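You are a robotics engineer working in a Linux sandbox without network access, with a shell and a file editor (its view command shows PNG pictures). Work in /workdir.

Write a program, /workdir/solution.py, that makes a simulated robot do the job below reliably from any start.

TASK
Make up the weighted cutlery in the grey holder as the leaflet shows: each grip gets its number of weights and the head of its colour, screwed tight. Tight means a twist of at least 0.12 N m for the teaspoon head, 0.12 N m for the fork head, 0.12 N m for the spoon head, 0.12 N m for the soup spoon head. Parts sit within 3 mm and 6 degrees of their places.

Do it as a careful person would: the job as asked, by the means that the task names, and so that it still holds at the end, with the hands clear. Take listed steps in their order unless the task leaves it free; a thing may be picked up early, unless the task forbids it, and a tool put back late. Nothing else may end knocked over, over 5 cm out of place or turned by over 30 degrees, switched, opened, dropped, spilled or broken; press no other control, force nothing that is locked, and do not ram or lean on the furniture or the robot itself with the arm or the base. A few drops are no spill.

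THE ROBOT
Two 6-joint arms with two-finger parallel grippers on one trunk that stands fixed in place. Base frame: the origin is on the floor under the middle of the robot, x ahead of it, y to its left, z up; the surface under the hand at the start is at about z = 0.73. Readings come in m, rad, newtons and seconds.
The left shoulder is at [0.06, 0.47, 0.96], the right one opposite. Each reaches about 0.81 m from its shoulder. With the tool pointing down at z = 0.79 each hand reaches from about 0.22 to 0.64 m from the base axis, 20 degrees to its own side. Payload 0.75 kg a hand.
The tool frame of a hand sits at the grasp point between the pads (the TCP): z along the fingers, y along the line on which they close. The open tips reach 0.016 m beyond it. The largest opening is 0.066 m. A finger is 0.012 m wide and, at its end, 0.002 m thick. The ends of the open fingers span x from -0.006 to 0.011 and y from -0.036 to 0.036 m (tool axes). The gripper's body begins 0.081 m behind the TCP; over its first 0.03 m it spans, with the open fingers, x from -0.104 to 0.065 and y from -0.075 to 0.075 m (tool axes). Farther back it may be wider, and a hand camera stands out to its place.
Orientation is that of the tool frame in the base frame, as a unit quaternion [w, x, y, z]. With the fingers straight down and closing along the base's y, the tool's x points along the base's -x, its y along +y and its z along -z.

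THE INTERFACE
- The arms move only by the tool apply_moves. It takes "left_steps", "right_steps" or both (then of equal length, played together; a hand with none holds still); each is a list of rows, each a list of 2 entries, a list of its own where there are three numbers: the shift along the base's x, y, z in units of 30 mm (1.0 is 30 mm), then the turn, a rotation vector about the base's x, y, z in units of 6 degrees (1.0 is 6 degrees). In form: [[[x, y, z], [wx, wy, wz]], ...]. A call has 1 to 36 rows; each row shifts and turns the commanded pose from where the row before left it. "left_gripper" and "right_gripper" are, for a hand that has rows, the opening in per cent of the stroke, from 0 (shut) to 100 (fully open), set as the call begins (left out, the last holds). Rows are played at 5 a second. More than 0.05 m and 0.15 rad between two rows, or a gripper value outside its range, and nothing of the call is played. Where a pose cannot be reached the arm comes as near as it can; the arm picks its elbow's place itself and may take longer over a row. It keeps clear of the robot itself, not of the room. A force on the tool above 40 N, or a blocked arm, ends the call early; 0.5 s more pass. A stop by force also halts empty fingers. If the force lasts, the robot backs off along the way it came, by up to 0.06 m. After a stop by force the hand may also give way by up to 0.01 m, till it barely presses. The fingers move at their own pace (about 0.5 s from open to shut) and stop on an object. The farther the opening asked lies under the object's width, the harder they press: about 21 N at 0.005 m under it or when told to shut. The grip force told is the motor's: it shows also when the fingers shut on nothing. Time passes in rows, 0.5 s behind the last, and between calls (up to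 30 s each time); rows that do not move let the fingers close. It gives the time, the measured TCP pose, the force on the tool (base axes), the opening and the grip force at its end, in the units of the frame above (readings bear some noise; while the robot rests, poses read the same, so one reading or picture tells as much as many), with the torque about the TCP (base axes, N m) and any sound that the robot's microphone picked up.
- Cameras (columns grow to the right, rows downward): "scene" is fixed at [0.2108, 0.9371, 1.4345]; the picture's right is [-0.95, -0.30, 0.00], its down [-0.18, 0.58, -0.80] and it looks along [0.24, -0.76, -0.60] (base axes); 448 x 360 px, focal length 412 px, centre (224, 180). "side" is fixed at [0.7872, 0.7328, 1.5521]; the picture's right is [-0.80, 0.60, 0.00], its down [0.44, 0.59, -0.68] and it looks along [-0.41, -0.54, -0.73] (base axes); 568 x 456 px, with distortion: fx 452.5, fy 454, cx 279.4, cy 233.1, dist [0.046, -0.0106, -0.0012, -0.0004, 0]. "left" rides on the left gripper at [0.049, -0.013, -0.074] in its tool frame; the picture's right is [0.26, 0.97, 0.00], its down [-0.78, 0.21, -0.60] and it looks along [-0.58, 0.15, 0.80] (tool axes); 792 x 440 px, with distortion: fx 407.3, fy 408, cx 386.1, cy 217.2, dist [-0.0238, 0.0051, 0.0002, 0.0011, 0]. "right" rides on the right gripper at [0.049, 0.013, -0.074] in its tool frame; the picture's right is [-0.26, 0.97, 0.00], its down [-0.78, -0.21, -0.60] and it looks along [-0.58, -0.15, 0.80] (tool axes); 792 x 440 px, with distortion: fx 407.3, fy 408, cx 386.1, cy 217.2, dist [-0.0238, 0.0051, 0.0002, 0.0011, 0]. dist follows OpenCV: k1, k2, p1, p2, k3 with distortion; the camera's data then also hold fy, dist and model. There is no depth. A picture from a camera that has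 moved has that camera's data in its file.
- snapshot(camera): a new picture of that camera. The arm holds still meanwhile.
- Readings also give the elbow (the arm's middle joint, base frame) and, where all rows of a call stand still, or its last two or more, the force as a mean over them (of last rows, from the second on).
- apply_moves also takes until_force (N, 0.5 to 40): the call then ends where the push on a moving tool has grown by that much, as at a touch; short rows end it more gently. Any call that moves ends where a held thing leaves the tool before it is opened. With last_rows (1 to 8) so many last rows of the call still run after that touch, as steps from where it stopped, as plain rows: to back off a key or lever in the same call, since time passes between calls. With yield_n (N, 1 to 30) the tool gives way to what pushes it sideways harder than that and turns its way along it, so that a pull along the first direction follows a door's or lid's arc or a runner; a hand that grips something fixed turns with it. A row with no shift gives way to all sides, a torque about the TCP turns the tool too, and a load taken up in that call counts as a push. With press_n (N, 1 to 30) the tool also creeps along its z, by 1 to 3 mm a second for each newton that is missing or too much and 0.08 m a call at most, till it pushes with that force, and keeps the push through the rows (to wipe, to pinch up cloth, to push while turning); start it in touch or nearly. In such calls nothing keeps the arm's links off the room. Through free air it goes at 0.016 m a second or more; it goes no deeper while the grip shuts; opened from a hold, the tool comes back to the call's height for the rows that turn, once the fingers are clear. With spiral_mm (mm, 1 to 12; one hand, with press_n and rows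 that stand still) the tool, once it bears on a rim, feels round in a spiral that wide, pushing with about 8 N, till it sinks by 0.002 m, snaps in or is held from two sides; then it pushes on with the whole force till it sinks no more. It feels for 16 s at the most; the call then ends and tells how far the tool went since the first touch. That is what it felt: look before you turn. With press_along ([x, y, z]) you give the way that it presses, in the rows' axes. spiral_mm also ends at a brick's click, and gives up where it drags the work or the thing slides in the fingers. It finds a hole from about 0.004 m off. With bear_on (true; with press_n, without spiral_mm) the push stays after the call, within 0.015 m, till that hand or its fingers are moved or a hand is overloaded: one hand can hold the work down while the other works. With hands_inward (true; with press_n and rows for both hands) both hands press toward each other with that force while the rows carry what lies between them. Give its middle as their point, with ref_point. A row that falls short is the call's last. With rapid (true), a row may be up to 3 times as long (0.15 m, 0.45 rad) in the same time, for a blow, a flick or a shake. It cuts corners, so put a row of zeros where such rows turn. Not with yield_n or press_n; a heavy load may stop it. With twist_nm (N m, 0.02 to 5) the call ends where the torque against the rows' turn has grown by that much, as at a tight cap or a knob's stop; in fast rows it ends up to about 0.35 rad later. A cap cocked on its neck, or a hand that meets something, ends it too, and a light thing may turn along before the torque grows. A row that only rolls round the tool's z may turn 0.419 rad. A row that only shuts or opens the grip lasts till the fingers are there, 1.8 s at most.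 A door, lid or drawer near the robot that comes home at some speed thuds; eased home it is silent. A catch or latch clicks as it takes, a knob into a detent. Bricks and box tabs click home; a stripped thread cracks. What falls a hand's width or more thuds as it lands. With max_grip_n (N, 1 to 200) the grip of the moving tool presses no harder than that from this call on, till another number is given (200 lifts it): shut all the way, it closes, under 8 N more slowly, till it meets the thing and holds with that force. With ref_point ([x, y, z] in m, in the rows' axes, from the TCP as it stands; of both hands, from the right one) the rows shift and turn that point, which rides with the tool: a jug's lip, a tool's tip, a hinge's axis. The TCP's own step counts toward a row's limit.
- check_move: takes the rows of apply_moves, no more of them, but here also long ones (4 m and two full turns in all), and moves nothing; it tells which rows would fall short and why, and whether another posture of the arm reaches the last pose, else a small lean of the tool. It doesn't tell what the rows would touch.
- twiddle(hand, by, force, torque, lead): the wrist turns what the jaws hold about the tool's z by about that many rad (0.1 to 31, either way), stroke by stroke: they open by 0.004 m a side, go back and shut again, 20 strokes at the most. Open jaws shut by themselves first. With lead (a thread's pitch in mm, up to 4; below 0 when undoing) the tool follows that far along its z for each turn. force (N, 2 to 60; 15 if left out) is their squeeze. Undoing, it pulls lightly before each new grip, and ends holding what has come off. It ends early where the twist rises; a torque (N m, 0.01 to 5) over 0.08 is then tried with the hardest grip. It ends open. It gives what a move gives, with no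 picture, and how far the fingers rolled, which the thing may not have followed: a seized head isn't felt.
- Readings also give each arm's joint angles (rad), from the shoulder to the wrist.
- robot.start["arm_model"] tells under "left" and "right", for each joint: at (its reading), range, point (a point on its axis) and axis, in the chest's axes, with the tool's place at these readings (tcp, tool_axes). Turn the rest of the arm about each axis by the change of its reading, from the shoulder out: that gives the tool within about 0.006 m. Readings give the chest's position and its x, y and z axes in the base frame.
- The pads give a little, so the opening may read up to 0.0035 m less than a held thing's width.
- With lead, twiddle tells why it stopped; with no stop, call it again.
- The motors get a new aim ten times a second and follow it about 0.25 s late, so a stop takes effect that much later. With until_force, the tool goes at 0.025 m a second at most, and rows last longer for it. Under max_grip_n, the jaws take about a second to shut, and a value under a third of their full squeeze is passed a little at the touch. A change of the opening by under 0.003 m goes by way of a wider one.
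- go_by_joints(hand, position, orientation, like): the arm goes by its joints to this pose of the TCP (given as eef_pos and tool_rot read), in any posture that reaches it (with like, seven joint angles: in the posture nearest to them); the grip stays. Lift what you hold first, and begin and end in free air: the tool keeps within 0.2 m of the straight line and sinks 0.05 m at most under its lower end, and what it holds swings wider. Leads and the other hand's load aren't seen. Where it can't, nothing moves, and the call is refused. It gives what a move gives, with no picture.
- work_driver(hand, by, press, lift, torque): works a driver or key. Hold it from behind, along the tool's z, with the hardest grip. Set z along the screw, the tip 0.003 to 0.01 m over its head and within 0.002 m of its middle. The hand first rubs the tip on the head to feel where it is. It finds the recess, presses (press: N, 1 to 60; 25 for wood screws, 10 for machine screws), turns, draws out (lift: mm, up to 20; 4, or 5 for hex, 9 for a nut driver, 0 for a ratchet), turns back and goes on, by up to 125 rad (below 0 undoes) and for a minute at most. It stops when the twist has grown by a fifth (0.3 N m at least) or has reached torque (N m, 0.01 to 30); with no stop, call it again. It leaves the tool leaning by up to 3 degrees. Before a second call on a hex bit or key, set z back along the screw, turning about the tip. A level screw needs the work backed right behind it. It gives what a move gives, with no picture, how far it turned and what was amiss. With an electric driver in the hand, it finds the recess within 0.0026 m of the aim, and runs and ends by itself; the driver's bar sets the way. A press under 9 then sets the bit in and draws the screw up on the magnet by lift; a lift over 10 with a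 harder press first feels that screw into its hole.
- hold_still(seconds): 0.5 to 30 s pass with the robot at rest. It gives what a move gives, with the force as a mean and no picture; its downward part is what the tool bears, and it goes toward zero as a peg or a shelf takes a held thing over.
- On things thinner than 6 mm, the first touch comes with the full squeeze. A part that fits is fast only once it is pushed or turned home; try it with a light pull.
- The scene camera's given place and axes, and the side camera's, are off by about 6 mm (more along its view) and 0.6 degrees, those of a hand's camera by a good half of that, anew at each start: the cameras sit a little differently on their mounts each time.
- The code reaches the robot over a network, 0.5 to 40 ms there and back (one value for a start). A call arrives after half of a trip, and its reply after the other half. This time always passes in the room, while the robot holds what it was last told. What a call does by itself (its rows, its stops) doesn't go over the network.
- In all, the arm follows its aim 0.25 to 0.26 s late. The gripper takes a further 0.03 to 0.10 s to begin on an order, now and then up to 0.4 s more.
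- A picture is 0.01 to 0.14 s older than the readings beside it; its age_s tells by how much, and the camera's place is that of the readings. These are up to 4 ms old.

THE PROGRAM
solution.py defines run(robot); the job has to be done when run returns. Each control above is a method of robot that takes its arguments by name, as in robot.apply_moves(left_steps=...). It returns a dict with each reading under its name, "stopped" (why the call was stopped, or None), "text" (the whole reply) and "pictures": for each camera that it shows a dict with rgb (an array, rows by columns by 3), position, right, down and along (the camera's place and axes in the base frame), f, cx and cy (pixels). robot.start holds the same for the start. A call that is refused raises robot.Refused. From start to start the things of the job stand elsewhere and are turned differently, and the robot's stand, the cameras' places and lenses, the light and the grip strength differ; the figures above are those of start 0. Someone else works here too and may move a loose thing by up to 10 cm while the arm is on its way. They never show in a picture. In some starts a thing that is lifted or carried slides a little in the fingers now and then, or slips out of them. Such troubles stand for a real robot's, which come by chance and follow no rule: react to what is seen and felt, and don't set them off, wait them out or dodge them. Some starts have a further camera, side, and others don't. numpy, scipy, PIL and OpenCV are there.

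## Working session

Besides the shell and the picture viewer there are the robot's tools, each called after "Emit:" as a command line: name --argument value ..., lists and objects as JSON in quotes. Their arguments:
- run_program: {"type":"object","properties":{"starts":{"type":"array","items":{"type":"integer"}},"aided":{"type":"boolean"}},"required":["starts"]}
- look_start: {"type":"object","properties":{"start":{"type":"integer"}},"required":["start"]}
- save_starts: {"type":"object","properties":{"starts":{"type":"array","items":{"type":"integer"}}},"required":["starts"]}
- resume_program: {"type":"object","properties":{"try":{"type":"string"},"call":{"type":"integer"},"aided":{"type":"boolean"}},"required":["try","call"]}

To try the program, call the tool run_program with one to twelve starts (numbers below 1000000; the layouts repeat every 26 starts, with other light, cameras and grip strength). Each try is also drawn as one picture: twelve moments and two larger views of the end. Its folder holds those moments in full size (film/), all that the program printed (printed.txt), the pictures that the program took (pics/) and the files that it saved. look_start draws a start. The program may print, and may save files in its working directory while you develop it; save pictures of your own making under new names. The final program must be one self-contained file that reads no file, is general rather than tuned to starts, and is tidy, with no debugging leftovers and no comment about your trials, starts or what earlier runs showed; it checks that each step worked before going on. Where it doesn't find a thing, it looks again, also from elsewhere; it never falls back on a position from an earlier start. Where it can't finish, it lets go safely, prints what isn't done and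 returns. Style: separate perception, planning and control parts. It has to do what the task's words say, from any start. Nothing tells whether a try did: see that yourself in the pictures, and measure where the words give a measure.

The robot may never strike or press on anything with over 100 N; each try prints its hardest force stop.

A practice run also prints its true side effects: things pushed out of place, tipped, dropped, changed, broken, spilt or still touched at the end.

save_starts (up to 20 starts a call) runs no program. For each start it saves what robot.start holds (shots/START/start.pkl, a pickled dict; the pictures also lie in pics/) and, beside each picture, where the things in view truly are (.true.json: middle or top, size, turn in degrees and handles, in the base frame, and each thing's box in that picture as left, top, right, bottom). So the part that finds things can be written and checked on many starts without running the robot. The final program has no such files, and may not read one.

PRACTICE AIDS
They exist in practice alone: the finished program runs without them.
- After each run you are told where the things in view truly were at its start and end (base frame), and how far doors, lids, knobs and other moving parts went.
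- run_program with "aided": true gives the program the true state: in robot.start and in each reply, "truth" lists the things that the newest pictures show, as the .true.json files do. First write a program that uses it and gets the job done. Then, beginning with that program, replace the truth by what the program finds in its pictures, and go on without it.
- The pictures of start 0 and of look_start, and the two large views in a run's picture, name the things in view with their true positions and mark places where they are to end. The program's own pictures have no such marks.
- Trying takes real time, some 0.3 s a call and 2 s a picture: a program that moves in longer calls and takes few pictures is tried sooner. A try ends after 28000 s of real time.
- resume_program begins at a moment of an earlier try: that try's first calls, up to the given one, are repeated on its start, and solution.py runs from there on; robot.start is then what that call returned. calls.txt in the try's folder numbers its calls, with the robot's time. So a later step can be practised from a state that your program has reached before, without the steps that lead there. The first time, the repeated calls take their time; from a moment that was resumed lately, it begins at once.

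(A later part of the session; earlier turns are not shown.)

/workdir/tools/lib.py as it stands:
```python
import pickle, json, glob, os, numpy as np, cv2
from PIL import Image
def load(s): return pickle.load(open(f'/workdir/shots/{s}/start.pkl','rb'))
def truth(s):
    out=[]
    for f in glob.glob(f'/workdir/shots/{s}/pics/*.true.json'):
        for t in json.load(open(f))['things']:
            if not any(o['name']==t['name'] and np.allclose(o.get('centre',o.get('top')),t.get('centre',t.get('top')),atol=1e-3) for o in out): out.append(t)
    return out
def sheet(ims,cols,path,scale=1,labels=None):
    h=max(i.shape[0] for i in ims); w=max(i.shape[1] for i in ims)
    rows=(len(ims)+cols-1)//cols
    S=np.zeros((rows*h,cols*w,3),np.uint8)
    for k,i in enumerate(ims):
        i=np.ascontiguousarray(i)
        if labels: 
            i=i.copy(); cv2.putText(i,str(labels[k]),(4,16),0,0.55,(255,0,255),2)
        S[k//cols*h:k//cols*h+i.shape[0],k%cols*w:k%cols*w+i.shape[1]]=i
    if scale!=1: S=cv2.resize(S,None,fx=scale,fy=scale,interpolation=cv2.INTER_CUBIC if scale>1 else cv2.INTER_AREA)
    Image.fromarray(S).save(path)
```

Emit:
run_program --starts '[0]' --aided true

```text
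start 0: the program ran to its end; ended at 57 s after 60 calls; force stops 0; side effects: none; picture: runs/003_start0/film.png
truly, at the start (base frame, m): cutlery grip middle [0.384, 0.183, 0.784], turned -23.0 degrees; grip weight middle [0.443, -0.228, 0.74], turned -121.0 degrees; cutlery grip middle [0.412, 0.318, 0.784], turned -119.0 degrees; grip weight middle [0.543, 0.236, 0.74], turned 174.0 degrees; grip weight middle [0.664, -0.188, 0.74], turned 42.0 degrees; cutlery grip middle [0.367, 0.127, 0.784], turned 34.0 degrees; grip weight middle [0.318, 0.426, 0.74], turned -53.0 degrees; grip weight middle [0.388, -0.041, 0.74], turned -118.0 degrees; grip weight middle [0.472, 0.529, 0.74], turned 69.0 degrees; cutlery grip middle [0.657, 0.439, 0.784], turned -129.0 degrees; grip weight middle [0.576, -0.228, 0.74], turned 152.0 degrees; grip weight middle [0.579, 0.275, 0.74], turned 40.0 degrees; grip weight middle [0.278, -0.163, 0.74], turned 180.0 degrees; grip weight middle [0.583, 0.157, 0.74], turned 173.0 degrees; teaspoon head middle [0.356, 0.03, 0.781], turned -52.0 degrees; fork head middle [0.561, 0.035, 0.799], turned -84.0 degrees
truly, at the end (base frame, m): cutlery grip middle [0.384, 0.183, 0.784], turned -23.0 degrees; grip weight middle [0.443, -0.228, 0.74], turned -121.0 degrees; cutlery grip middle [0.412, 0.318, 0.784], turned -119.0 degrees; grip weight middle [0.543, 0.236, 0.74], turned 174.0 degrees; grip weight middle [0.664, -0.188, 0.74], turned 42.0 degrees; cutlery grip middle [0.367, 0.127, 0.784], turned 34.0 degrees; grip weight middle [0.318, 0.426, 0.74], turned -53.0 degrees; grip weight middle [0.388, -0.041, 0.74], turned -118.0 degrees; grip weight middle [0.472, 0.529, 0.74], turned 69.0 degrees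; cutlery grip middle [0.657, 0.439, 0.784], turned -129.0 degrees; grip weight middle [0.576, -0.228, 0.74], turned 152.0 degrees; grip weight middle [0.579, 0.275, 0.74], turned 40.0 degrees; grip weight middle [0.278, -0.163, 0.74], turned 180.0 degrees; grip weight middle [0.583, 0.157, 0.74], turned 173.0 degrees; teaspoon head middle [0.356, 0.03, 0.781], turned -52.0 degrees; fork head middle [0.561, 0.035, 0.799], turned -84.0 degrees
0.3  0.3 -0.4] rot [ 0.11 -0.   -0.  ] F [-5.2, 3.1, -1.7] T [-0.09, -0.1, -0.02] w 0.0661 0.1 None
z+2 left t 25.5 p [0.4394 0.2479 0.994 ] err [ 0.   0.1 -0.9] rot [ 0.11 -0.   -0.  ] F [-3.4, 2.9, -1.7] T [-0.11, -0.14, -0.02] w 0.0661 0.0 None
z+2 left t 26.3 p [0.4394 0.2482 0.9957] err [ 0.   0.4 -1.2] rot [ 0.11  0.11 -0.  ] F [-4.6, 3.4, -2.0] T [-0.08, -0.07, 0.01] w 0.0661 0.0 None
z+2 left t 27.0 p [0.4396 0.2478 0.9975] err [ 0.2 -0.  -1.4] rot [ 0.11  0.11 -0.  ] F [-4.6, 2.9, -2.1] T [-0.04, -0.12, 0.0] w 0.0661 0.1 None
z+2 left t 27.7 p [0.4394 0.2479 0.9992] err [ 0.   0.1 -1.7] rot [ 0.11  0.11 -0.  ] F [-5.1, 2.1, -1.6] T [-0.08, -0.13, 0.03] w 0.0661 0.0 None
z+2 left t 28.5 p [0.4395 0.2479 1.001 ] err [ 0.1  0.1 -1.9] rot [ 0.11  0.11 -0.  ] F [-4.5, 2.1, -1.5] T [-0.12, -0.13, 0.03] w 0.0661 0.0 None
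view left t 30.2 p [0.4285 0.1518 0.9796] err [-1.5  1.8 -0.4] rot [ 0.    0.   -0.11] F [-6.0, 4.8, -1.5] T [-0.08, -0.1, -0.04] w 0.0661 0.1 None
view left t 31.8 p [0.4301 0.1507 0.9812] err [0.1 0.7 1.2] rot [ 0.29 -0.42  0.3 ] F [-6.0, 4.4, -1.5] T [-0.02, -0.09, 0.0] w 0.0661 0.1 None
view left t 33.0 p [0.4569 0.1493 0.9472] err [-13.1  -0.7  17.2] rot [-0.07 -3.65  0.61] F [-5.5, 3.3, -0.9] T [-0.03, -0.11, 0.05] w 0.0661 0.2 None
view left t 35.3 p [0.4186 0.1467 0.9853] err [-11.4  -3.3   5.3] rot [-1.87 -0.91  0.33] F [8.3, -6.8, 1.6] T [0.07, 0.12, 0.03] w 0.0661 0.0 None
view left t 38.7 p [0.4168 0.1007 0.9956] err [-13.2   0.7  15.6] rot [ 2.99 -2.57  0.01] F [-5.6, 5.9, -2.0] T [0.13, 0.08, 0.02] w 0.0661 0.0 None
view left t 40.7 p [0.4557 0.0618 0.9942] err [-24.3  11.8  14.2] rot [  4.85  -0.3  -11.79] F [-1.2, 2.1, 0.6] T [-0.1, -0.16, 0.03] w 0.0661 0.1 None
view left t 47.1 p [0.4542 0.2593 0.9876] err [-25.8   9.3   7.6] rot [ -3.14   3.15 -11.78] F [7.6, -3.8, 1.9] T [0.07, 0.15, 0.06] w 0.0661 0.1 None
view left t 50.8 p [0.3247 0.1102 1.1152] err [-25.3  10.2  15.2] rot [ -0.57  -3.53 -11.82] F [-3.8, 5.4, -3.7] T [-0.03, -0.07, -0.02] w 0.0661 0.0 None
view left t 52.0 p [0.3608 0.1125 1.1054] err [-139.2   12.5   55.4] rot [ -3.27 -18.97 -11.3 ] F [-5.3, 5.8, -3.6] T [-0.06, -0.11, 0.02] w 0.0661 0.1 None
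view left t 54.4 p [0.3193 0.2118 0.9515] err [-140.7   11.8   51.5] rot [  3.46 -18.11 -12.23] F [2.6, -3.9, -1.2] T [0.07, 0.12, 0.05] w 0.0661 0.0 None
view left t 56.6 p [0.192  0.3126 1.0051] err [-138.    12.6   55.1] rot [ -0.15 -19.84 -10.51] F [-0.2, -3.0, 2.7] T [-0.02, 0.06, 0.0] w 0.0661 0.1 None
```

```bash
cd /workdir; ls runs/003_start0 runs/003_start0/pics | head -80; head -c 7000 runs/003_start0/printed.txt; head -20 runs/003_start0/calls.txt
```

```text
runs/003_start0:
calls.txt
film
film.png
log.pkl
pics
printed.txt
solution.py

runs/003_start0/pics:
000_left.json
000_left.png
000_right.json
000_right.png
000_scene.json
000_scene.png
000_side.json
000_side.png
005_left.json
005_left.png
044_left.json
044_left.png
047_left.json
047_left.png
049_left.json
049_left.png
051_left.json
051_left.png
054_left.json
054_left.png
056_left.json
056_left.png
059_left.json
059_left.png
061_left.json
061_left.png
063_left.json
063_left.png
066_left.json
066_left.png
068_left.json
068_left.png
069_side.json
069_side.png
['Refused', 'start']
zero left t 0.8 p [0.4317 0.2556 0.9948] err [ 0.3 -0.2 -0.1] rot [-0.11 -0.11  0.  ] F [3.3, -1.8, 0.8] T [0.06, 0.16, 0.0] w 0.0661 0.1 None
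time: 0.8
left_eef_pos: [0.4317, 0.2556, 0.9948]
left_tool_rot: [-0.006, 0.002, 1.0, 0.003]
left_force: [3.3, -1.8, 0.8]
left_mean force: [1.77, -0.84, 0.91]
left_torque: [0.06, 0.16, 0.0]
left_grip_width: 0.0661
left_grip_force: 0.1
left_joint angles: [0.522, 0.26, 0.0, 1.445, 0.002, 1.45, 0.518]
left_elbow: [0.1796, 0.4015, 1.2333]
right_eef_pos: [0.3309, -0.1189, 1.0004]
right_tool_rot: [-0.007, -0.002, 1.0, -0.005]
right_force: [-1.0, -0.3, -1.4]
right_mean force: [-0.71, -1.0, -0.6]
right_torque: [0.09, -0.04, 0.01]
right_grip_width: 0.0663
right_grip_force: 0.1
right_joint angles: [0.911, 0.309, 0.0, 1.353, 0.003, 1.497, 0.908]
right_elbow: [0.1505, -0.3517, 1.2273]
left joints allow a turn about the tool's z of: [3.491, -2.443]
chest position: [0.0001, -0.0, 0.9601]
chest axes: [[1.0, 0.0, 0.0], [0.0, 1.0, 0.0], [0.0, 0.0, 1.0]]
dict_keys([]) dict_keys(['stopped', 'text', 'time', 'left_eef_pos', 'left_tool_rot', 'left_force', 'left_mean force', 'left_torque', 'left_grip_width', 'left_grip_force', 'left_joint angles', 'left_elbow', 'right_eef_pos', 'right_tool_rot', 'right_force', 'right_mean force', 'right_torque', 'right_grip_width', 'right_grip_force', 'right_joint angles', 'right_elbow', "left joints allow a turn about the tool's z of", 'chest position', 'chest axes', 'truth', 'pictures'])
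zero left t 1.5 p [0.4317 0.2556 0.9948] err [ 0.3 -0.2 -0.1] rot [-0.11 -0.11  0.  ] F [2.3, -0.8, 1.6] T [0.03, 0.16, 0.02] w 0.0661 0.2 None
zero left t 2.2 p [0.4317 0.2556 0.9947] err [ 0.3 -0.2 -0.2] rot [-0.11 -0.11  0.  ] F [1.2, -2.0, 0.9] T [-0.02, 0.12, -0.01] w 0.0661 0.0 None
 right t 4.8 p [ 0.3314 -0.3984  1.0024] err [1.4 1.6 2.4] rot [ 0.34  0.34 -0.  ] F [4.7, 1.3, 1.8] T [0.0, 0.06, -0.01] w 0.0663 0.0 None
taken
y-1 left t 5.6 p [0.4316 0.2557 0.9946] err [ 0.2  0.9 -0.3] rot [-0.11 -0.11  0.  ] F [-0.4, 0.5, -0.3] T [0.0, 0.09, 0.03] w 0.0661 0.0 None
y-1 left t 6.3 p [0.4319 0.2555 0.9946] err [ 0.5  1.7 -0.3] rot [-0.12 -0.23 -0.  ] F [0.0, -0.1, 0.8] T [0.07, 0.13, 0.02] w 0.0661 0.1 None
y-1 left t 7.0 p [0.4316 0.2547 0.9944] err [ 0.2  1.9 -0.5] rot [-0.12 -0.23 -0.  ] F [-0.6, 0.0, 0.5] T [0.06, 0.09, -0.02] w 0.0661 0.0 None
y-1 left t 7.8 p [0.4307 0.2532 0.9947] err [-0.7  1.4 -0.2] rot [-0.12 -0.23 -0.  ] F [-4.3, 2.9, -0.3] T [-0.07, -0.06, -0.02] w 0.0661 0.1 None
y-1 left t 8.5 p [0.4307 0.253  0.9947] err [-0.7  2.2 -0.2] rot [-0.12 -0.23 -0.  ] F [-2.2, 1.5, -0.9] T [-0.01, 0.06, -0.02] w 0.0661 0.1 None
y-1 left t 9.2 p [0.4305 0.2524 0.9948] err [-0.9  2.6 -0.1] rot [-0.12 -0.34 -0.  ] F [-4.4, 2.5, -1.7] T [-0.05, 0.0, -0.06] w 0.0661 0.0 None
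y-1 left t 10.1 p [0.4308 0.2509 0.9954] err [-0.6  2.1  0.5] rot [-0.12 -0.23 -0.  ] F [-4.2, 3.5, -1.6] T [-0.11, -0.1, 0.02] w 0.0661 0.1 None
y-1 left t 10.8 p [0.4307 0.2497 0.9956] err [-0.7  1.9  0.7] rot [-0.   -0.11 -0.  ] F [-5.2, 3.1, -0.8] T [-0.09, -0.08, 0.01] w 0.0661 0.0 None
x+1 left t 11.5 p [0.4306 0.2496 0.9952] err [-1.8  1.8  0.3] rot [0. 0. 0.] F [-5.3, 3.5, -1.3] T [-0.08, -0.05, 0.01] w 0.0661 0.0 None
x+1 left t 12.3 p [0.4315 0.2491 0.9958] err [-1.9  1.3  0.9] rot [-0.11 -0.11  0.  ] F [-4.7, 2.5, -1.7] T [-0.11, -0.15, -0.03] w 0.0661 0.1 None
x+1 left t 13.0 p [0.4315 0.2491 0.9959] err [-2.9  1.3  1. ] rot [-0.11 -0.11  0.  ] F [-4.8, 2.8, -1.4] T [-0.09, -0.1, 0.01] w 0.0661 0.2 None
x+1 left t 13.8 p [0.4327 0.2485 0.9951] err [-2.7  0.7  0.2] rot [-0.11 -0.11  0.  ] F [-5.5, 3.3, -1.3] T [-0.14, -0.11, 0.04] w 0.0661 0.1 None
x+1 left t 14.5 p [0.4343 0.2476 0.9957] err [-2.1 -0.2  0.8] rot [-0.11 -0.11  0.  ] F [-4.8, 3.0, -2.2] T [-0.07, -0.12, 0.0] w 0.0661 0.1 None
x+1 left t 15.2 p [0.4355 0.2483 0.9954] err [-1.9  0.5  0.5] rot [-0.11 -0.11  0.  ] F [-5.2, 2.3, -1.4] T [-0.09, -0.09, 0.04] w 0.0661 0.2 None
x+1 left t 15.9 p [0.4367 0.248  0.9958] err [-1.7  0.2  0.9] rot [-0.11 -0.11  0.  ] F [-5.2, 3.4, -2.4] T [-0.03, -0.09, 0.0] w 0.0661 0.0 None
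x+1 left t 16.7 p [0.438  0.2482 0.9953] err [-1.4  0.4  0.4] rot [-0.11 -0.11  0.  ] F [-6.2, 2.6, -2.1] T [-0.1, -0.16, 0.02] w 0.0661 0.0 None
z-1 left t 17.4 p [0.4385 0.2485 0.9955] err [-0.9  0.7  1.6] rot [-0.11 -0.11  0.  ] F [-2.4, 1.4, 0.6] T [-0.03, 0.02, -0.01] w 0.0661 0.0 None
z-1 left t 18.2 p [0.4386 0.2485 0.9955] err [-0.8  0.7  2.6] rot [-0.11 -0.11  0.  ] F [-2.6, 1.9, -1.0] T [0.0, 0.03, 0.03] w 0.0661 0.1 None
z-1 left t 18.9 p [0.4389 0.2483 0.9954] err [-0.5  0.5  3.5] rot [-0.12 -0.23 -0.  ] F [-1.3, 0.7, 0.9] T [0.04, 0.14, -0.01] w 0.0661 0.0 None
z-1 left t 19.6 p [0.439  0.2482 0.9953] err [-0.4  0.4  4.4] rot [-0.12 -0.23 -0.  ] F [-1.7, 0.9, 1.3] T [0.07, 0.14, 0.0] w 0.0661 0.1 None
z-1 left t 20.4 p [0.4396 0.2478 0.9936] err [ 0.2 -0.   3.7] rot [-0.12 -0.34 -0.  ] F [0.0, 0.0, 1.7] T [0.03, 0.15, 0.0] w 0.0661 0.0 None
z-1 left t 21.1 p [0.4398 0.2477 0.9934] err [ 0.4 -0.1  4.5] rot [-0.23 -0.46 -0.  ] F [0.8, -0.8, 1.7] T [0.05, 0.14, 0.01] w 0.0661 0.0 None
z-1 left t 21.8 p [0.4397 0.2477 0.9932] err [ 0.3 -0.1  5.3] rot [-0.12 -0.34 -0.  ] F [0.2, 0.4, 2.1] T [0.04, 0.14, 0.0] w 0.0661 0.1 None
z-1 left t 22.6 p [0.44   0.2476 0.9924] err [ 0.6 -0.2  5.5] rot [-0.23 -0.46 -0.  ] F [0.1, -0.5, 2.0] T [0.07, 0.15, 0.01] w 0.0661 0.0 None
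z+2 left t 23.3 p [0.44   0.2476 0.9921] err [ 0.6 -0.2  3.2] rot [-0.23 -0.46 -0.  ] F [-0.7, 0.3, 0.1] T [-0.04, -0.06, 0.01] w 0.0661 0.1 None
z+2 left t 24.1 p [0.4394 0.2479 0.9913] err [0.  0.1 0.4] rot [-0.   -0.11 -0.  ] F [-5.9, 1.8, -1.8] T [-0.11, -0.12, 0.01] w 0.0661 0.2 None
z+2 left t 24.8 p [0.4391 0.2481 0.9925] err [-0.3  0.3 -0.4] rot [ 0.11 -0.   -0.  ] F [-5.2, 3.1, -1.7] T [-0.09, -0.1, -0.02] w 0.0661 0.1 None
z+2 left t 25.5 p [0.4394 0.2479 0.994 ] err [ 0.   0.1 -0.9] rot [ 0.11 -0.   -0.  ] F [-3.4, 2.9, -1.7] T [-0.11, -0.14, -0.02] w 0.0661 0.0 None
z+2 left t 26.3 p [0.4394 0.2482 0.9957] err [ 0.   0.4 -1.2] rot [ 0.11  0.11 -0.  ] F [-4.6, 3.4, -2.0] T [-0.08, -0.07, 0.01] w 0.0661 0.0 None
z+2 left t 27.0 p [0.4396 0.2478 0.9975] err [ 0.2 -0.  -1.4] rot [ 0.11  0.11 -0.  ] F [-4.6, 2.9, -2.1] T [-0.04, -0.12, 0.0] w 0.0661 0.1 None
z+2 left t 27.7 p [0.4394 0.2479 0.9992] err [ 0.   0.1 -1.7] rot [ 0.11  0.11 -0.  ] F [-5.1, 2.1, -1.6] T [-0.08, -0.13, 0.03] w 0.0661 0.0 None
z+2 left t 28.5 p [0.4395 0.2479 1.001 ] err [ 0.1  0.1 -1.9] rot [ 0.11  0.11 -0.  ] F [-4.5, 2.1, -1.5] T [-0.12, -0.13, 0.03] w 0.0661 0.0 None
view left t 30.2 p [0.4285 0.1518 0.9796] err [-1.5  1.8 -0.4] rot [ 0.    0.   -0.11] F [-6.0, 4.8, -1.5] T [-0.08, -0.1, -0.04] w 0.0661 0.1 None
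view left t 31.8 p [0.4301 0.1507 0.9812] err [0.1 0.7 1.2] rot [ 0.29 -0.42  0.3 ] F [-6.0, 4.4, -1.5] T [-0.02, -0.09, 0.0] w 0.0661 0.1 None
view left t 33.0 p [0.4569 0.1493 0.9472] err [-13.1  -0.7  17.2] rot [-0.07 -3.65  0.61] F [-5.5, 3.3, -0.9] T [-0.03, -0.11, 0.05] w 0.0661 0.8 s apply_moves
2 1.5 s apply_moves
3 2.2 s apply_moves
4 4.8 s apply_moves
5 4.8 s snapshot
6 5.6 s apply_moves
7 6.3 s apply_moves
8 7.0 s apply_moves
9 7.8 s apply_moves
10 8.5 s apply_moves
11 9.2 s apply_moves
12 10.1 s apply_moves
13 10.8 s apply_moves
14 11.5 s apply_moves
15 12.3 s apply_moves
16 13.0 s apply_moves
17 13.8 s apply_moves
18 14.5 s apply_moves
19 15.2 s apply_moves
20 15.9 s apply_moves
```

```bash
cd /workdir; python3 -c "
import sys; sys.path.insert(0,'tools')
from lib import *
L=pickle.load(open('runs/003_start0/log.pkl','rb'))
for d in L:
    if d['tag']=='view': print([l for l in d['text'].split('\n') if not l.startswith(('right','chest','left_','time'))], d['left_joint angles'])
P=[d for d in L if d['tag']=='snap']
print(P[1]['truth'])
print(L[1]['truth'])
sheet([d['pictures']['left']['rgb'] for d in P[1:9]],2,'tmp/a.png')
"
```

```text
["left joints allow a turn about the tool's z of: [3.665, -2.269]"] [0.712, 0.464, 0.0, 1.18, 0.0, 1.497, 0.71]
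["left joints allow a turn about the tool's z of: [3.665, -2.269]"] [0.632, 0.721, 0.0, 0.773, 0.211, 1.923, 0.682]
['left hand out of reach, approached as far as the arm can: row 3 (row 3: joint 5 at its end (1 is at the shoulder); short by 0.02 m and 0.052 rad)', "left joints allow a turn about the tool's z of: [3.665, -2.269]"] [0.581, 1.035, 0.0, 0.319, 0.305, 2.155, 0.714]
["left joints allow a turn about the tool's z of: [2.967, -2.967]"] [0.726, 0.564, 0.0, 1.002, 0.019, 1.717, 0.033]
["left joints allow a turn about the tool's z of: [4.538, -1.571]"] [0.763, 0.599, 0.0, 0.908, 0.105, 1.658, 1.47]
['left hand out of reach, approached as far as the arm can: row 7 (row 7: the arm is stretched; short by 0.009 m and 0.105 rad)', "left joints allow a turn about the tool's z of: [5.236, -0.873]"] [0.773, 0.958, 0.0, 0.239, 0.084, 1.895, 2.166]
["left joints allow a turn about the tool's z of: [1.745, -4.189]"] [0.532, 0.372, 0.0, 1.306, -0.093, 1.546, -1.243]
["left joints allow a turn about the tool's z of: [3.665, -2.269]"] [0.904, 0.447, 0.0, 0.752, 0.084, 2.025, 0.728]
['left hand out of reach, approached as far as the arm can: row 2 (row 2: joint 5 at its end (1 is at the shoulder); short by 0.015 m and 0.035 rad)', "left joints allow a turn about the tool's z of: [3.665, -2.269]"] [0.819, 0.648, 0.0, 0.443, 0.155, 2.187, 0.693]
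["left joints allow a turn about the tool's z of: [3.84, -2.094]"] [0.929, -0.021, 0.0, 2.004, -0.321, 1.007, 0.866]
["left joints allow a turn about the tool's z of: [4.014, -1.92]"] [1.456, -0.822, 0.0, 2.552, -0.663, 1.168, 1.086]
[{'name': 'cutlery grip', 'centre': [0.384, 0.183, 0.784], 'size': [0.028, 0.028, 0.108], 'yaw': -23.0, 'tilt': 0, 'foot_top_z': [0.73, 0.838]}, {'name': 'grip weight', 'centre': [0.443, -0.228, 0.74], 'size': [0.016, 0.016, 0.02], 'yaw': -121.0, 'tilt': 0, 'foot_top_z': [0.73, 0.75]}, {'name': 'cutlery grip', 'centre': [0.412, 0.318, 0.784], 'size': [0.028, 0.028, 0.108], 'yaw': -119.0, 'tilt': 0, 'foot_top_z': [0.73, 0.838]}, {'name': 'grip weight', 'centre': [0.543, 0.236, 0.74], 'size': [0.016, 0.016, 0.02], 'yaw': 174.0, 'tilt': 0, 'foot_top_z': [0.73, 0.75]}, {'name': 'grip weight', 'centre': [0.664, -0.188, 0.74], 'size': [0.016, 0.016, 0.02], 'yaw': 42.0, 'tilt': 0, 'foot_top_z': [0.73, 0.75]}, {'name': 'cutlery grip', 'centre': [0.367, 0.127, 0.784], 'size': [0.028, 0.028, 0.108], 'yaw': 34.0, 'tilt': 0, 'foot_top_z': [0.73, 0.838]}, {'name': 'grip weight', 'centre': [0.318, 0.426, 0.74], 'size': [0.016, 0.016, 0.02], 'yaw': -53.0, 'tilt': 0, 'foot_top_z': [0.73, 0.75]}, {'name': 'grip weight', 'centre': [0.388, -0.041, 0.74], 'size': [0.016, 0.016, 0.02], 'yaw': -118.0, 'tilt': 0, 'foot_top_z': [0.73, 0.75]}, {'name': 'grip weight', 'centre': [0.472, 0.529, 0.74], 'size': [0.016, 0.016, 0.02], 'yaw': 69.0, 'tilt': 0, 'foot_top_z': [0.73, 0.75]}, {'name': 'cutlery grip', 'centre': [0.657, 0.439, 0.784], 'size': [0.028, 0.028, 0.108], 'yaw': -129.0, 'tilt': 0, 'foot_top_z': [0.73, 0.838]}, {'name': 'grip weight', 'centre': [0.576, -0.228, 0.74], 'size': [0.016, 0.016, 0.02], 'yaw': 152.0, 'tilt': 0, 'foot_top_z': [0.73, 0.75]}, {'name':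 'grip weight', 'centre': [0.579, 0.275, 0.74], 'size': [0.016, 0.016, 0.02], 'yaw': 40.0, 'tilt': 0, 'foot_top_z': [0.73, 0.75]}, {'name': 'grip weight', 'centre': [0.278, -0.163, 0.74], 'size': [0.016, 0.016, 0.02], 'yaw': 180.0, 'tilt': 0, 'foot_top_z': [0.73, 0.75]}, {'name': 'grip weight', 'centre': [0.583, 0.157, 0.74], 'size': [0.016, 0.016, 0.02], 'yaw': 173.0, 'tilt': 0, 'foot_top_z': [0.73, 0.75]}, {'name': 'teaspoon head', 'centre': [0.356, 0.03, 0.781], 'size': [0.028, 0.028, 0.103], 'yaw': -52.0, 'tilt': 0, 'foot_top_z': [0.73, 0.833]}, {'name': 'fork head', 'centre': [0.561, 0.035, 0.799], 'size': [0.028, 0.028, 0.123], 'yaw': -84.0, 'tilt': 0, 'foot_top_z': [0.738, 0.861]}]
[{'name': 'cutlery grip', 'centre': [0.384, 0.183, 0.784], 'size': [0.028, 0.028, 0.108], 'yaw': -23.0, 'tilt': 0, 'foot_top_z': [0.73, 0.838]}, {'name': 'grip weight', 'centre': [0.443, -0.228, 0.74], 'size': [0.016, 0.016, 0.02], 'yaw': -121.0, 'tilt': 0, 'foot_top_z': [0.73, 0.75]}, {'name': 'cutlery grip', 'centre': [0.412, 0.318, 0.784], 'size': [0.028, 0.028, 0.108], 'yaw': -119.0, 'tilt': 0, 'foot_top_z': [0.73, 0.838]}, {'name': 'grip weight', 'centre': [0.543, 0.236, 0.74], 'size': [0.016, 0.016, 0.02], 'yaw': 174.0, 'tilt': 0, 'foot_top_z': [0.73, 0.75]}, {'name': 'grip weight', 'centre': [0.664, -0.188, 0.74], 'size': [0.016, 0.016, 0.02], 'yaw': 42.0, 'tilt': 0, 'foot_top_z': [0.73, 0.75]}, {'name': 'cutlery grip', 'centre': [0.367, 0.127, 0.784], 'size': [0.028, 0.028, 0.108], 'yaw': 34.0, 'tilt': 0, 'foot_top_z': [0.73, 0.838]}, {'name': 'grip weight', 'centre': [0.318, 0.426, 0.74], 'size': [0.016, 0.016, 0.02], 'yaw': -53.0, 'tilt': 0, 'foot_top_z': [0.73, 0.75]}, {'name': 'grip weight', 'centre': [0.388, -0.041, 0.74], 'size': [0.016, 0.016, 0.02], 'yaw': -118.0, 'tilt':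 0, 'foot_top_z': [0.73, 0.75]}, {'name': 'grip weight', 'centre': [0.472, 0.529, 0.74], 'size': [0.016, 0.016, 0.02], 'yaw': 69.0, 'tilt': 0, 'foot_top_z': [0.73, 0.75]}, {'name': 'cutlery grip', 'centre': [0.657, 0.439, 0.784], 'size': [0.028, 0.028, 0.108], 'yaw': -129.0, 'tilt': 0, 'foot_top_z': [0.73, 0.838]}, {'name': 'grip weight', 'centre': [0.576, -0.228, 0.74], 'size': [0.016, 0.016, 0.02], 'yaw': 152.0, 'tilt': 0, 'foot_top_z': [0.73, 0.75]}, {'name': 'grip weight', 'centre': [0.579, 0.275, 0.74], 'size': [0.016, 0.016, 0.02], 'yaw': 40.0, 'tilt': 0, 'foot_top_z': [0.73, 0.75]}, {'name': 'grip weight', 'centre': [0.278, -0.163, 0.74], 'size': [0.016, 0.016, 0.02], 'yaw': 180.0, 'tilt': 0, 'foot_top_z': [0.73, 0.75]}, {'name': 'grip weight', 'centre': [0.583, 0.157, 0.74], 'size': [0.016, 0.016, 0.02], 'yaw': 173.0, 'tilt': 0, 'foot_top_z': [0.73, 0.75]}, {'name': 'teaspoon head', 'centre': [0.356, 0.03, 0.781], 'size': [0.028, 0.028, 0.103], 'yaw': -52.0, 'tilt': 0, 'foot_top_z': [0.73, 0.833]}, {'name': 'fork head', 'centre': [0.561, 0.035, 0.799], 'size': [0.028, 0.028, 0.123], 'yaw': -84.0, 'tilt': 0, 'foot_top_z': [0.738, 0.861]}]
```

View /workdir/tmp/a.png

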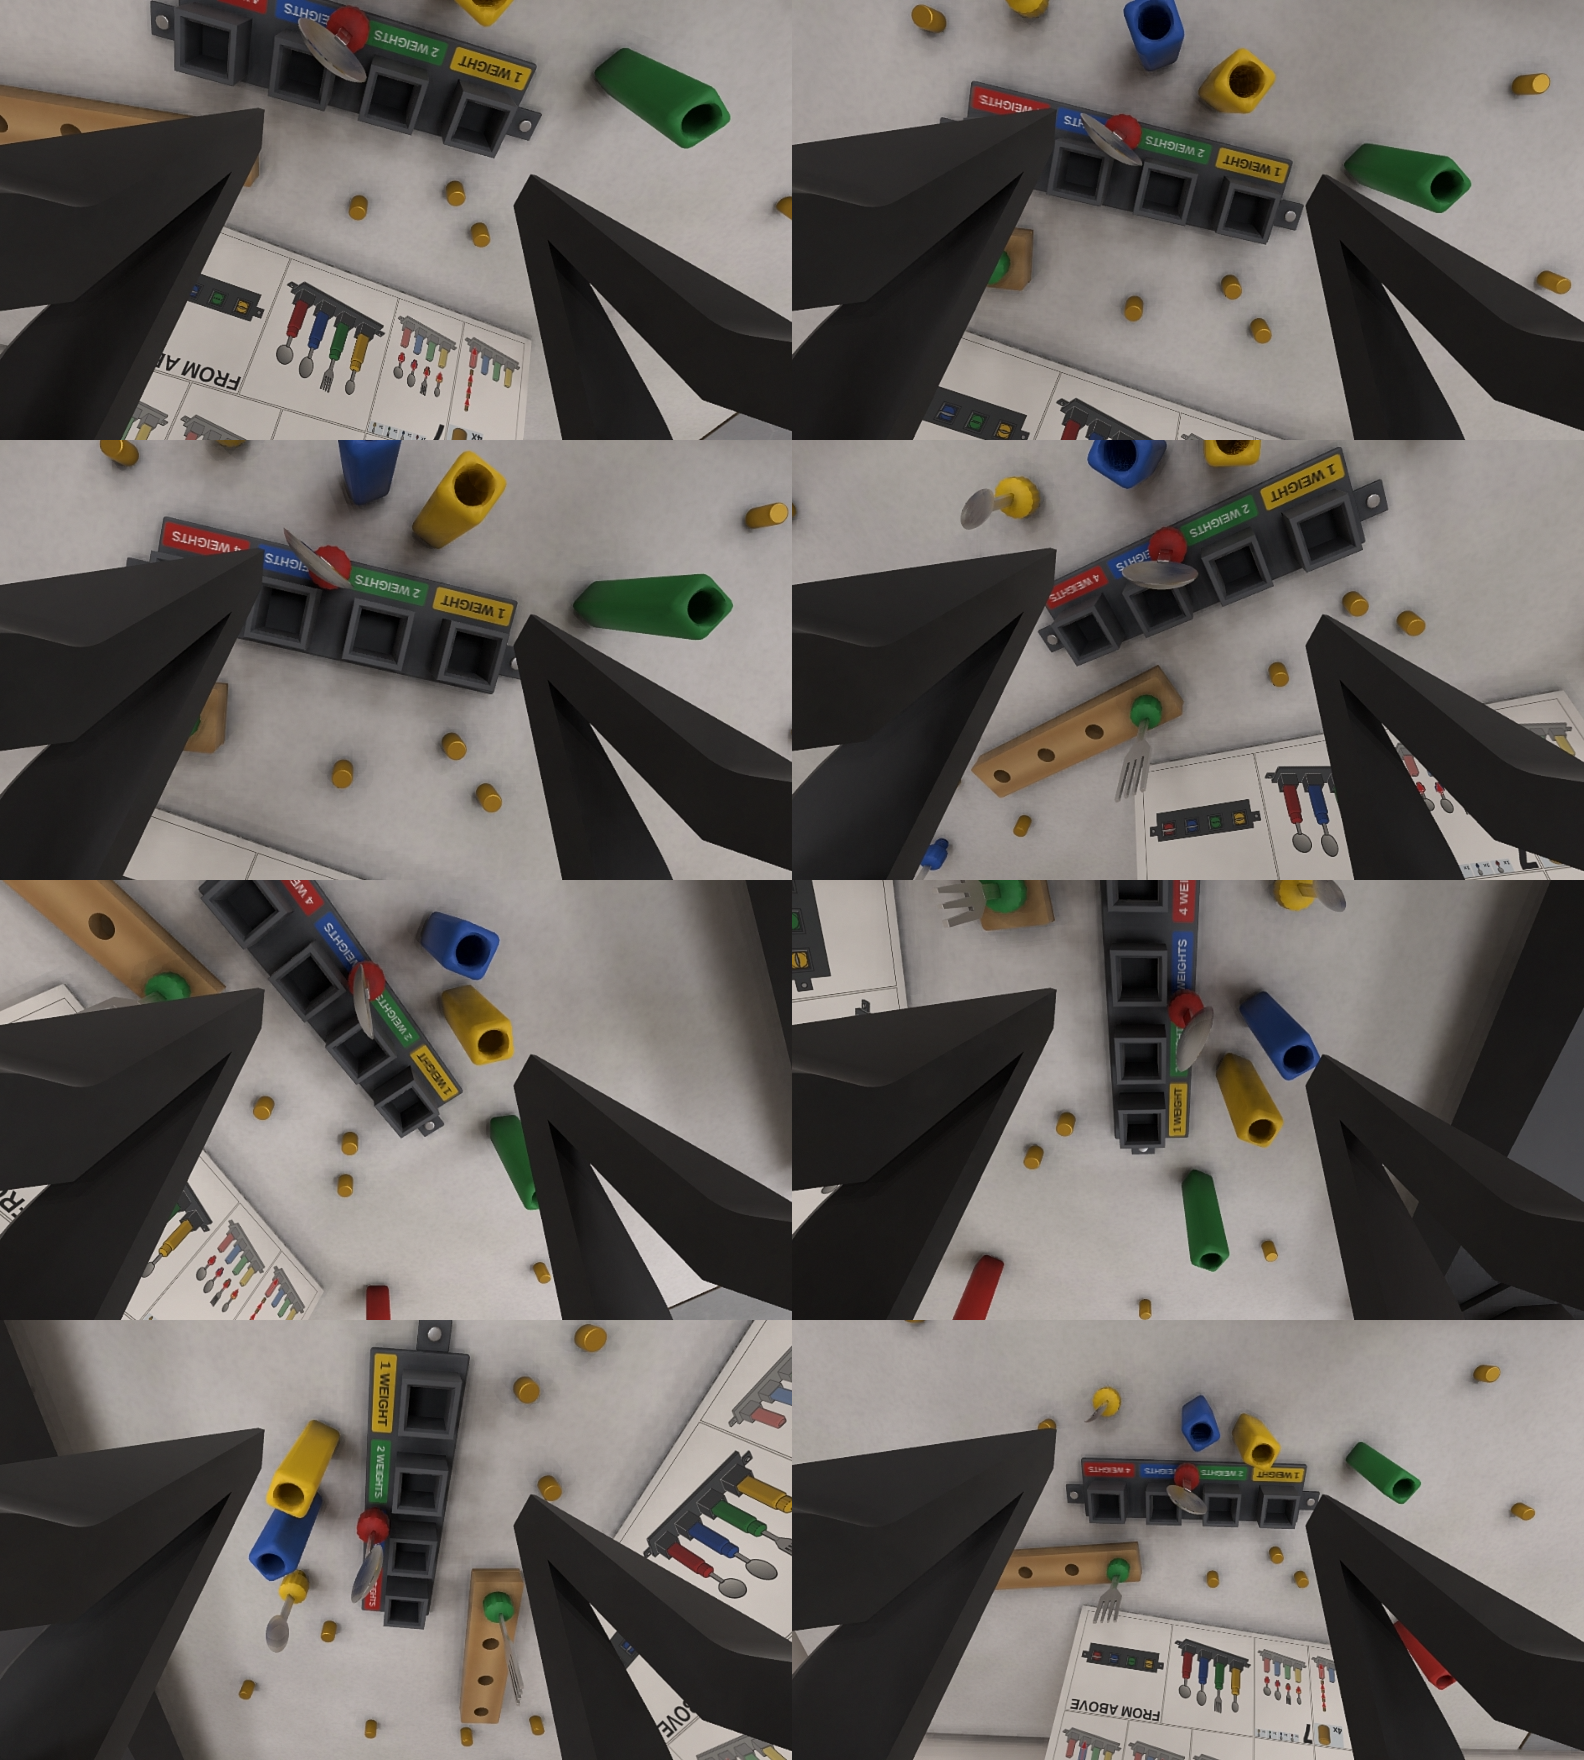

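```bash
cd /workdir; cat >> tools/lib.py <<'E'
def proj(p,X):
    X=np.asarray(X,float); R=np.array([p['right'],p['down'],p['along']]); c=(X-p['position'])@R.T
    x=c[...,0]/c[...,2]; y=c[...,1]/c[...,2]; k=p.get('dist',np.zeros(5)); r2=x*x+y*y
    rad=1+k[0]*r2+k[1]*r2*r2
    xd=x*rad+2*k[2]*x*y+k[3]*(r2+2*x*x); yd=y*rad+k[2]*(r2+2*y*y)+2*k[3]*x*y
    return np.stack([p['f']*xd+p['cx'],p.get('fy',p['f'])*yd+p['cy']],-1)
def top(p,z=0.73,xr=(0.15,0.9),yr=(-0.6,0.7),res=0.002):
    xs=np.arange(xr[1],xr[0],-res); ys=np.arange(yr[1],yr[0],-res)
    G=np.stack([*np.meshgrid(xs,ys,indexing='ij'),np.full((len(xs),len(ys)),z)],-1)
    uv=proj(p,G).astype(np.float32)
    return cv2.remap(p['rgb'],uv[...,0]-.5,uv[...,1]-.5,cv2.INTER_CUBIC)
E
python3 -c "
import sys; sys.path.insert(0,'tools')
from lib import *
ims=[]
for s in range(26):
    d=load(s); res=0.003
    a=top(d['pictures']['scene'],res=res).astype(float); b=top(d['pictures']['side'],res=res).astype(float)
    wa=a.mean(2,keepdims=True)**2+1; wb=b.mean(2,keepdims=True)**2+1
    cam='side' if s in (0,1,4,5,6,8,9,10,11,12,13,14,15,16,19,20,21,22,24,25) else 'scene'
    im=top(d['pictures'][cam],res=res).copy()
    f=lambda x,y:(int((0.7-y)/res),int((0.9-x)/res))
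    for sy in(.47,-.47): cv2.circle(im,f(.06,sy),int(.595/res),(255,0,255),1)
    ims.append(im)
sheet(ims,4,'tmp/a.png',1,list(range(26)))
"
```

```text
(no output)
```

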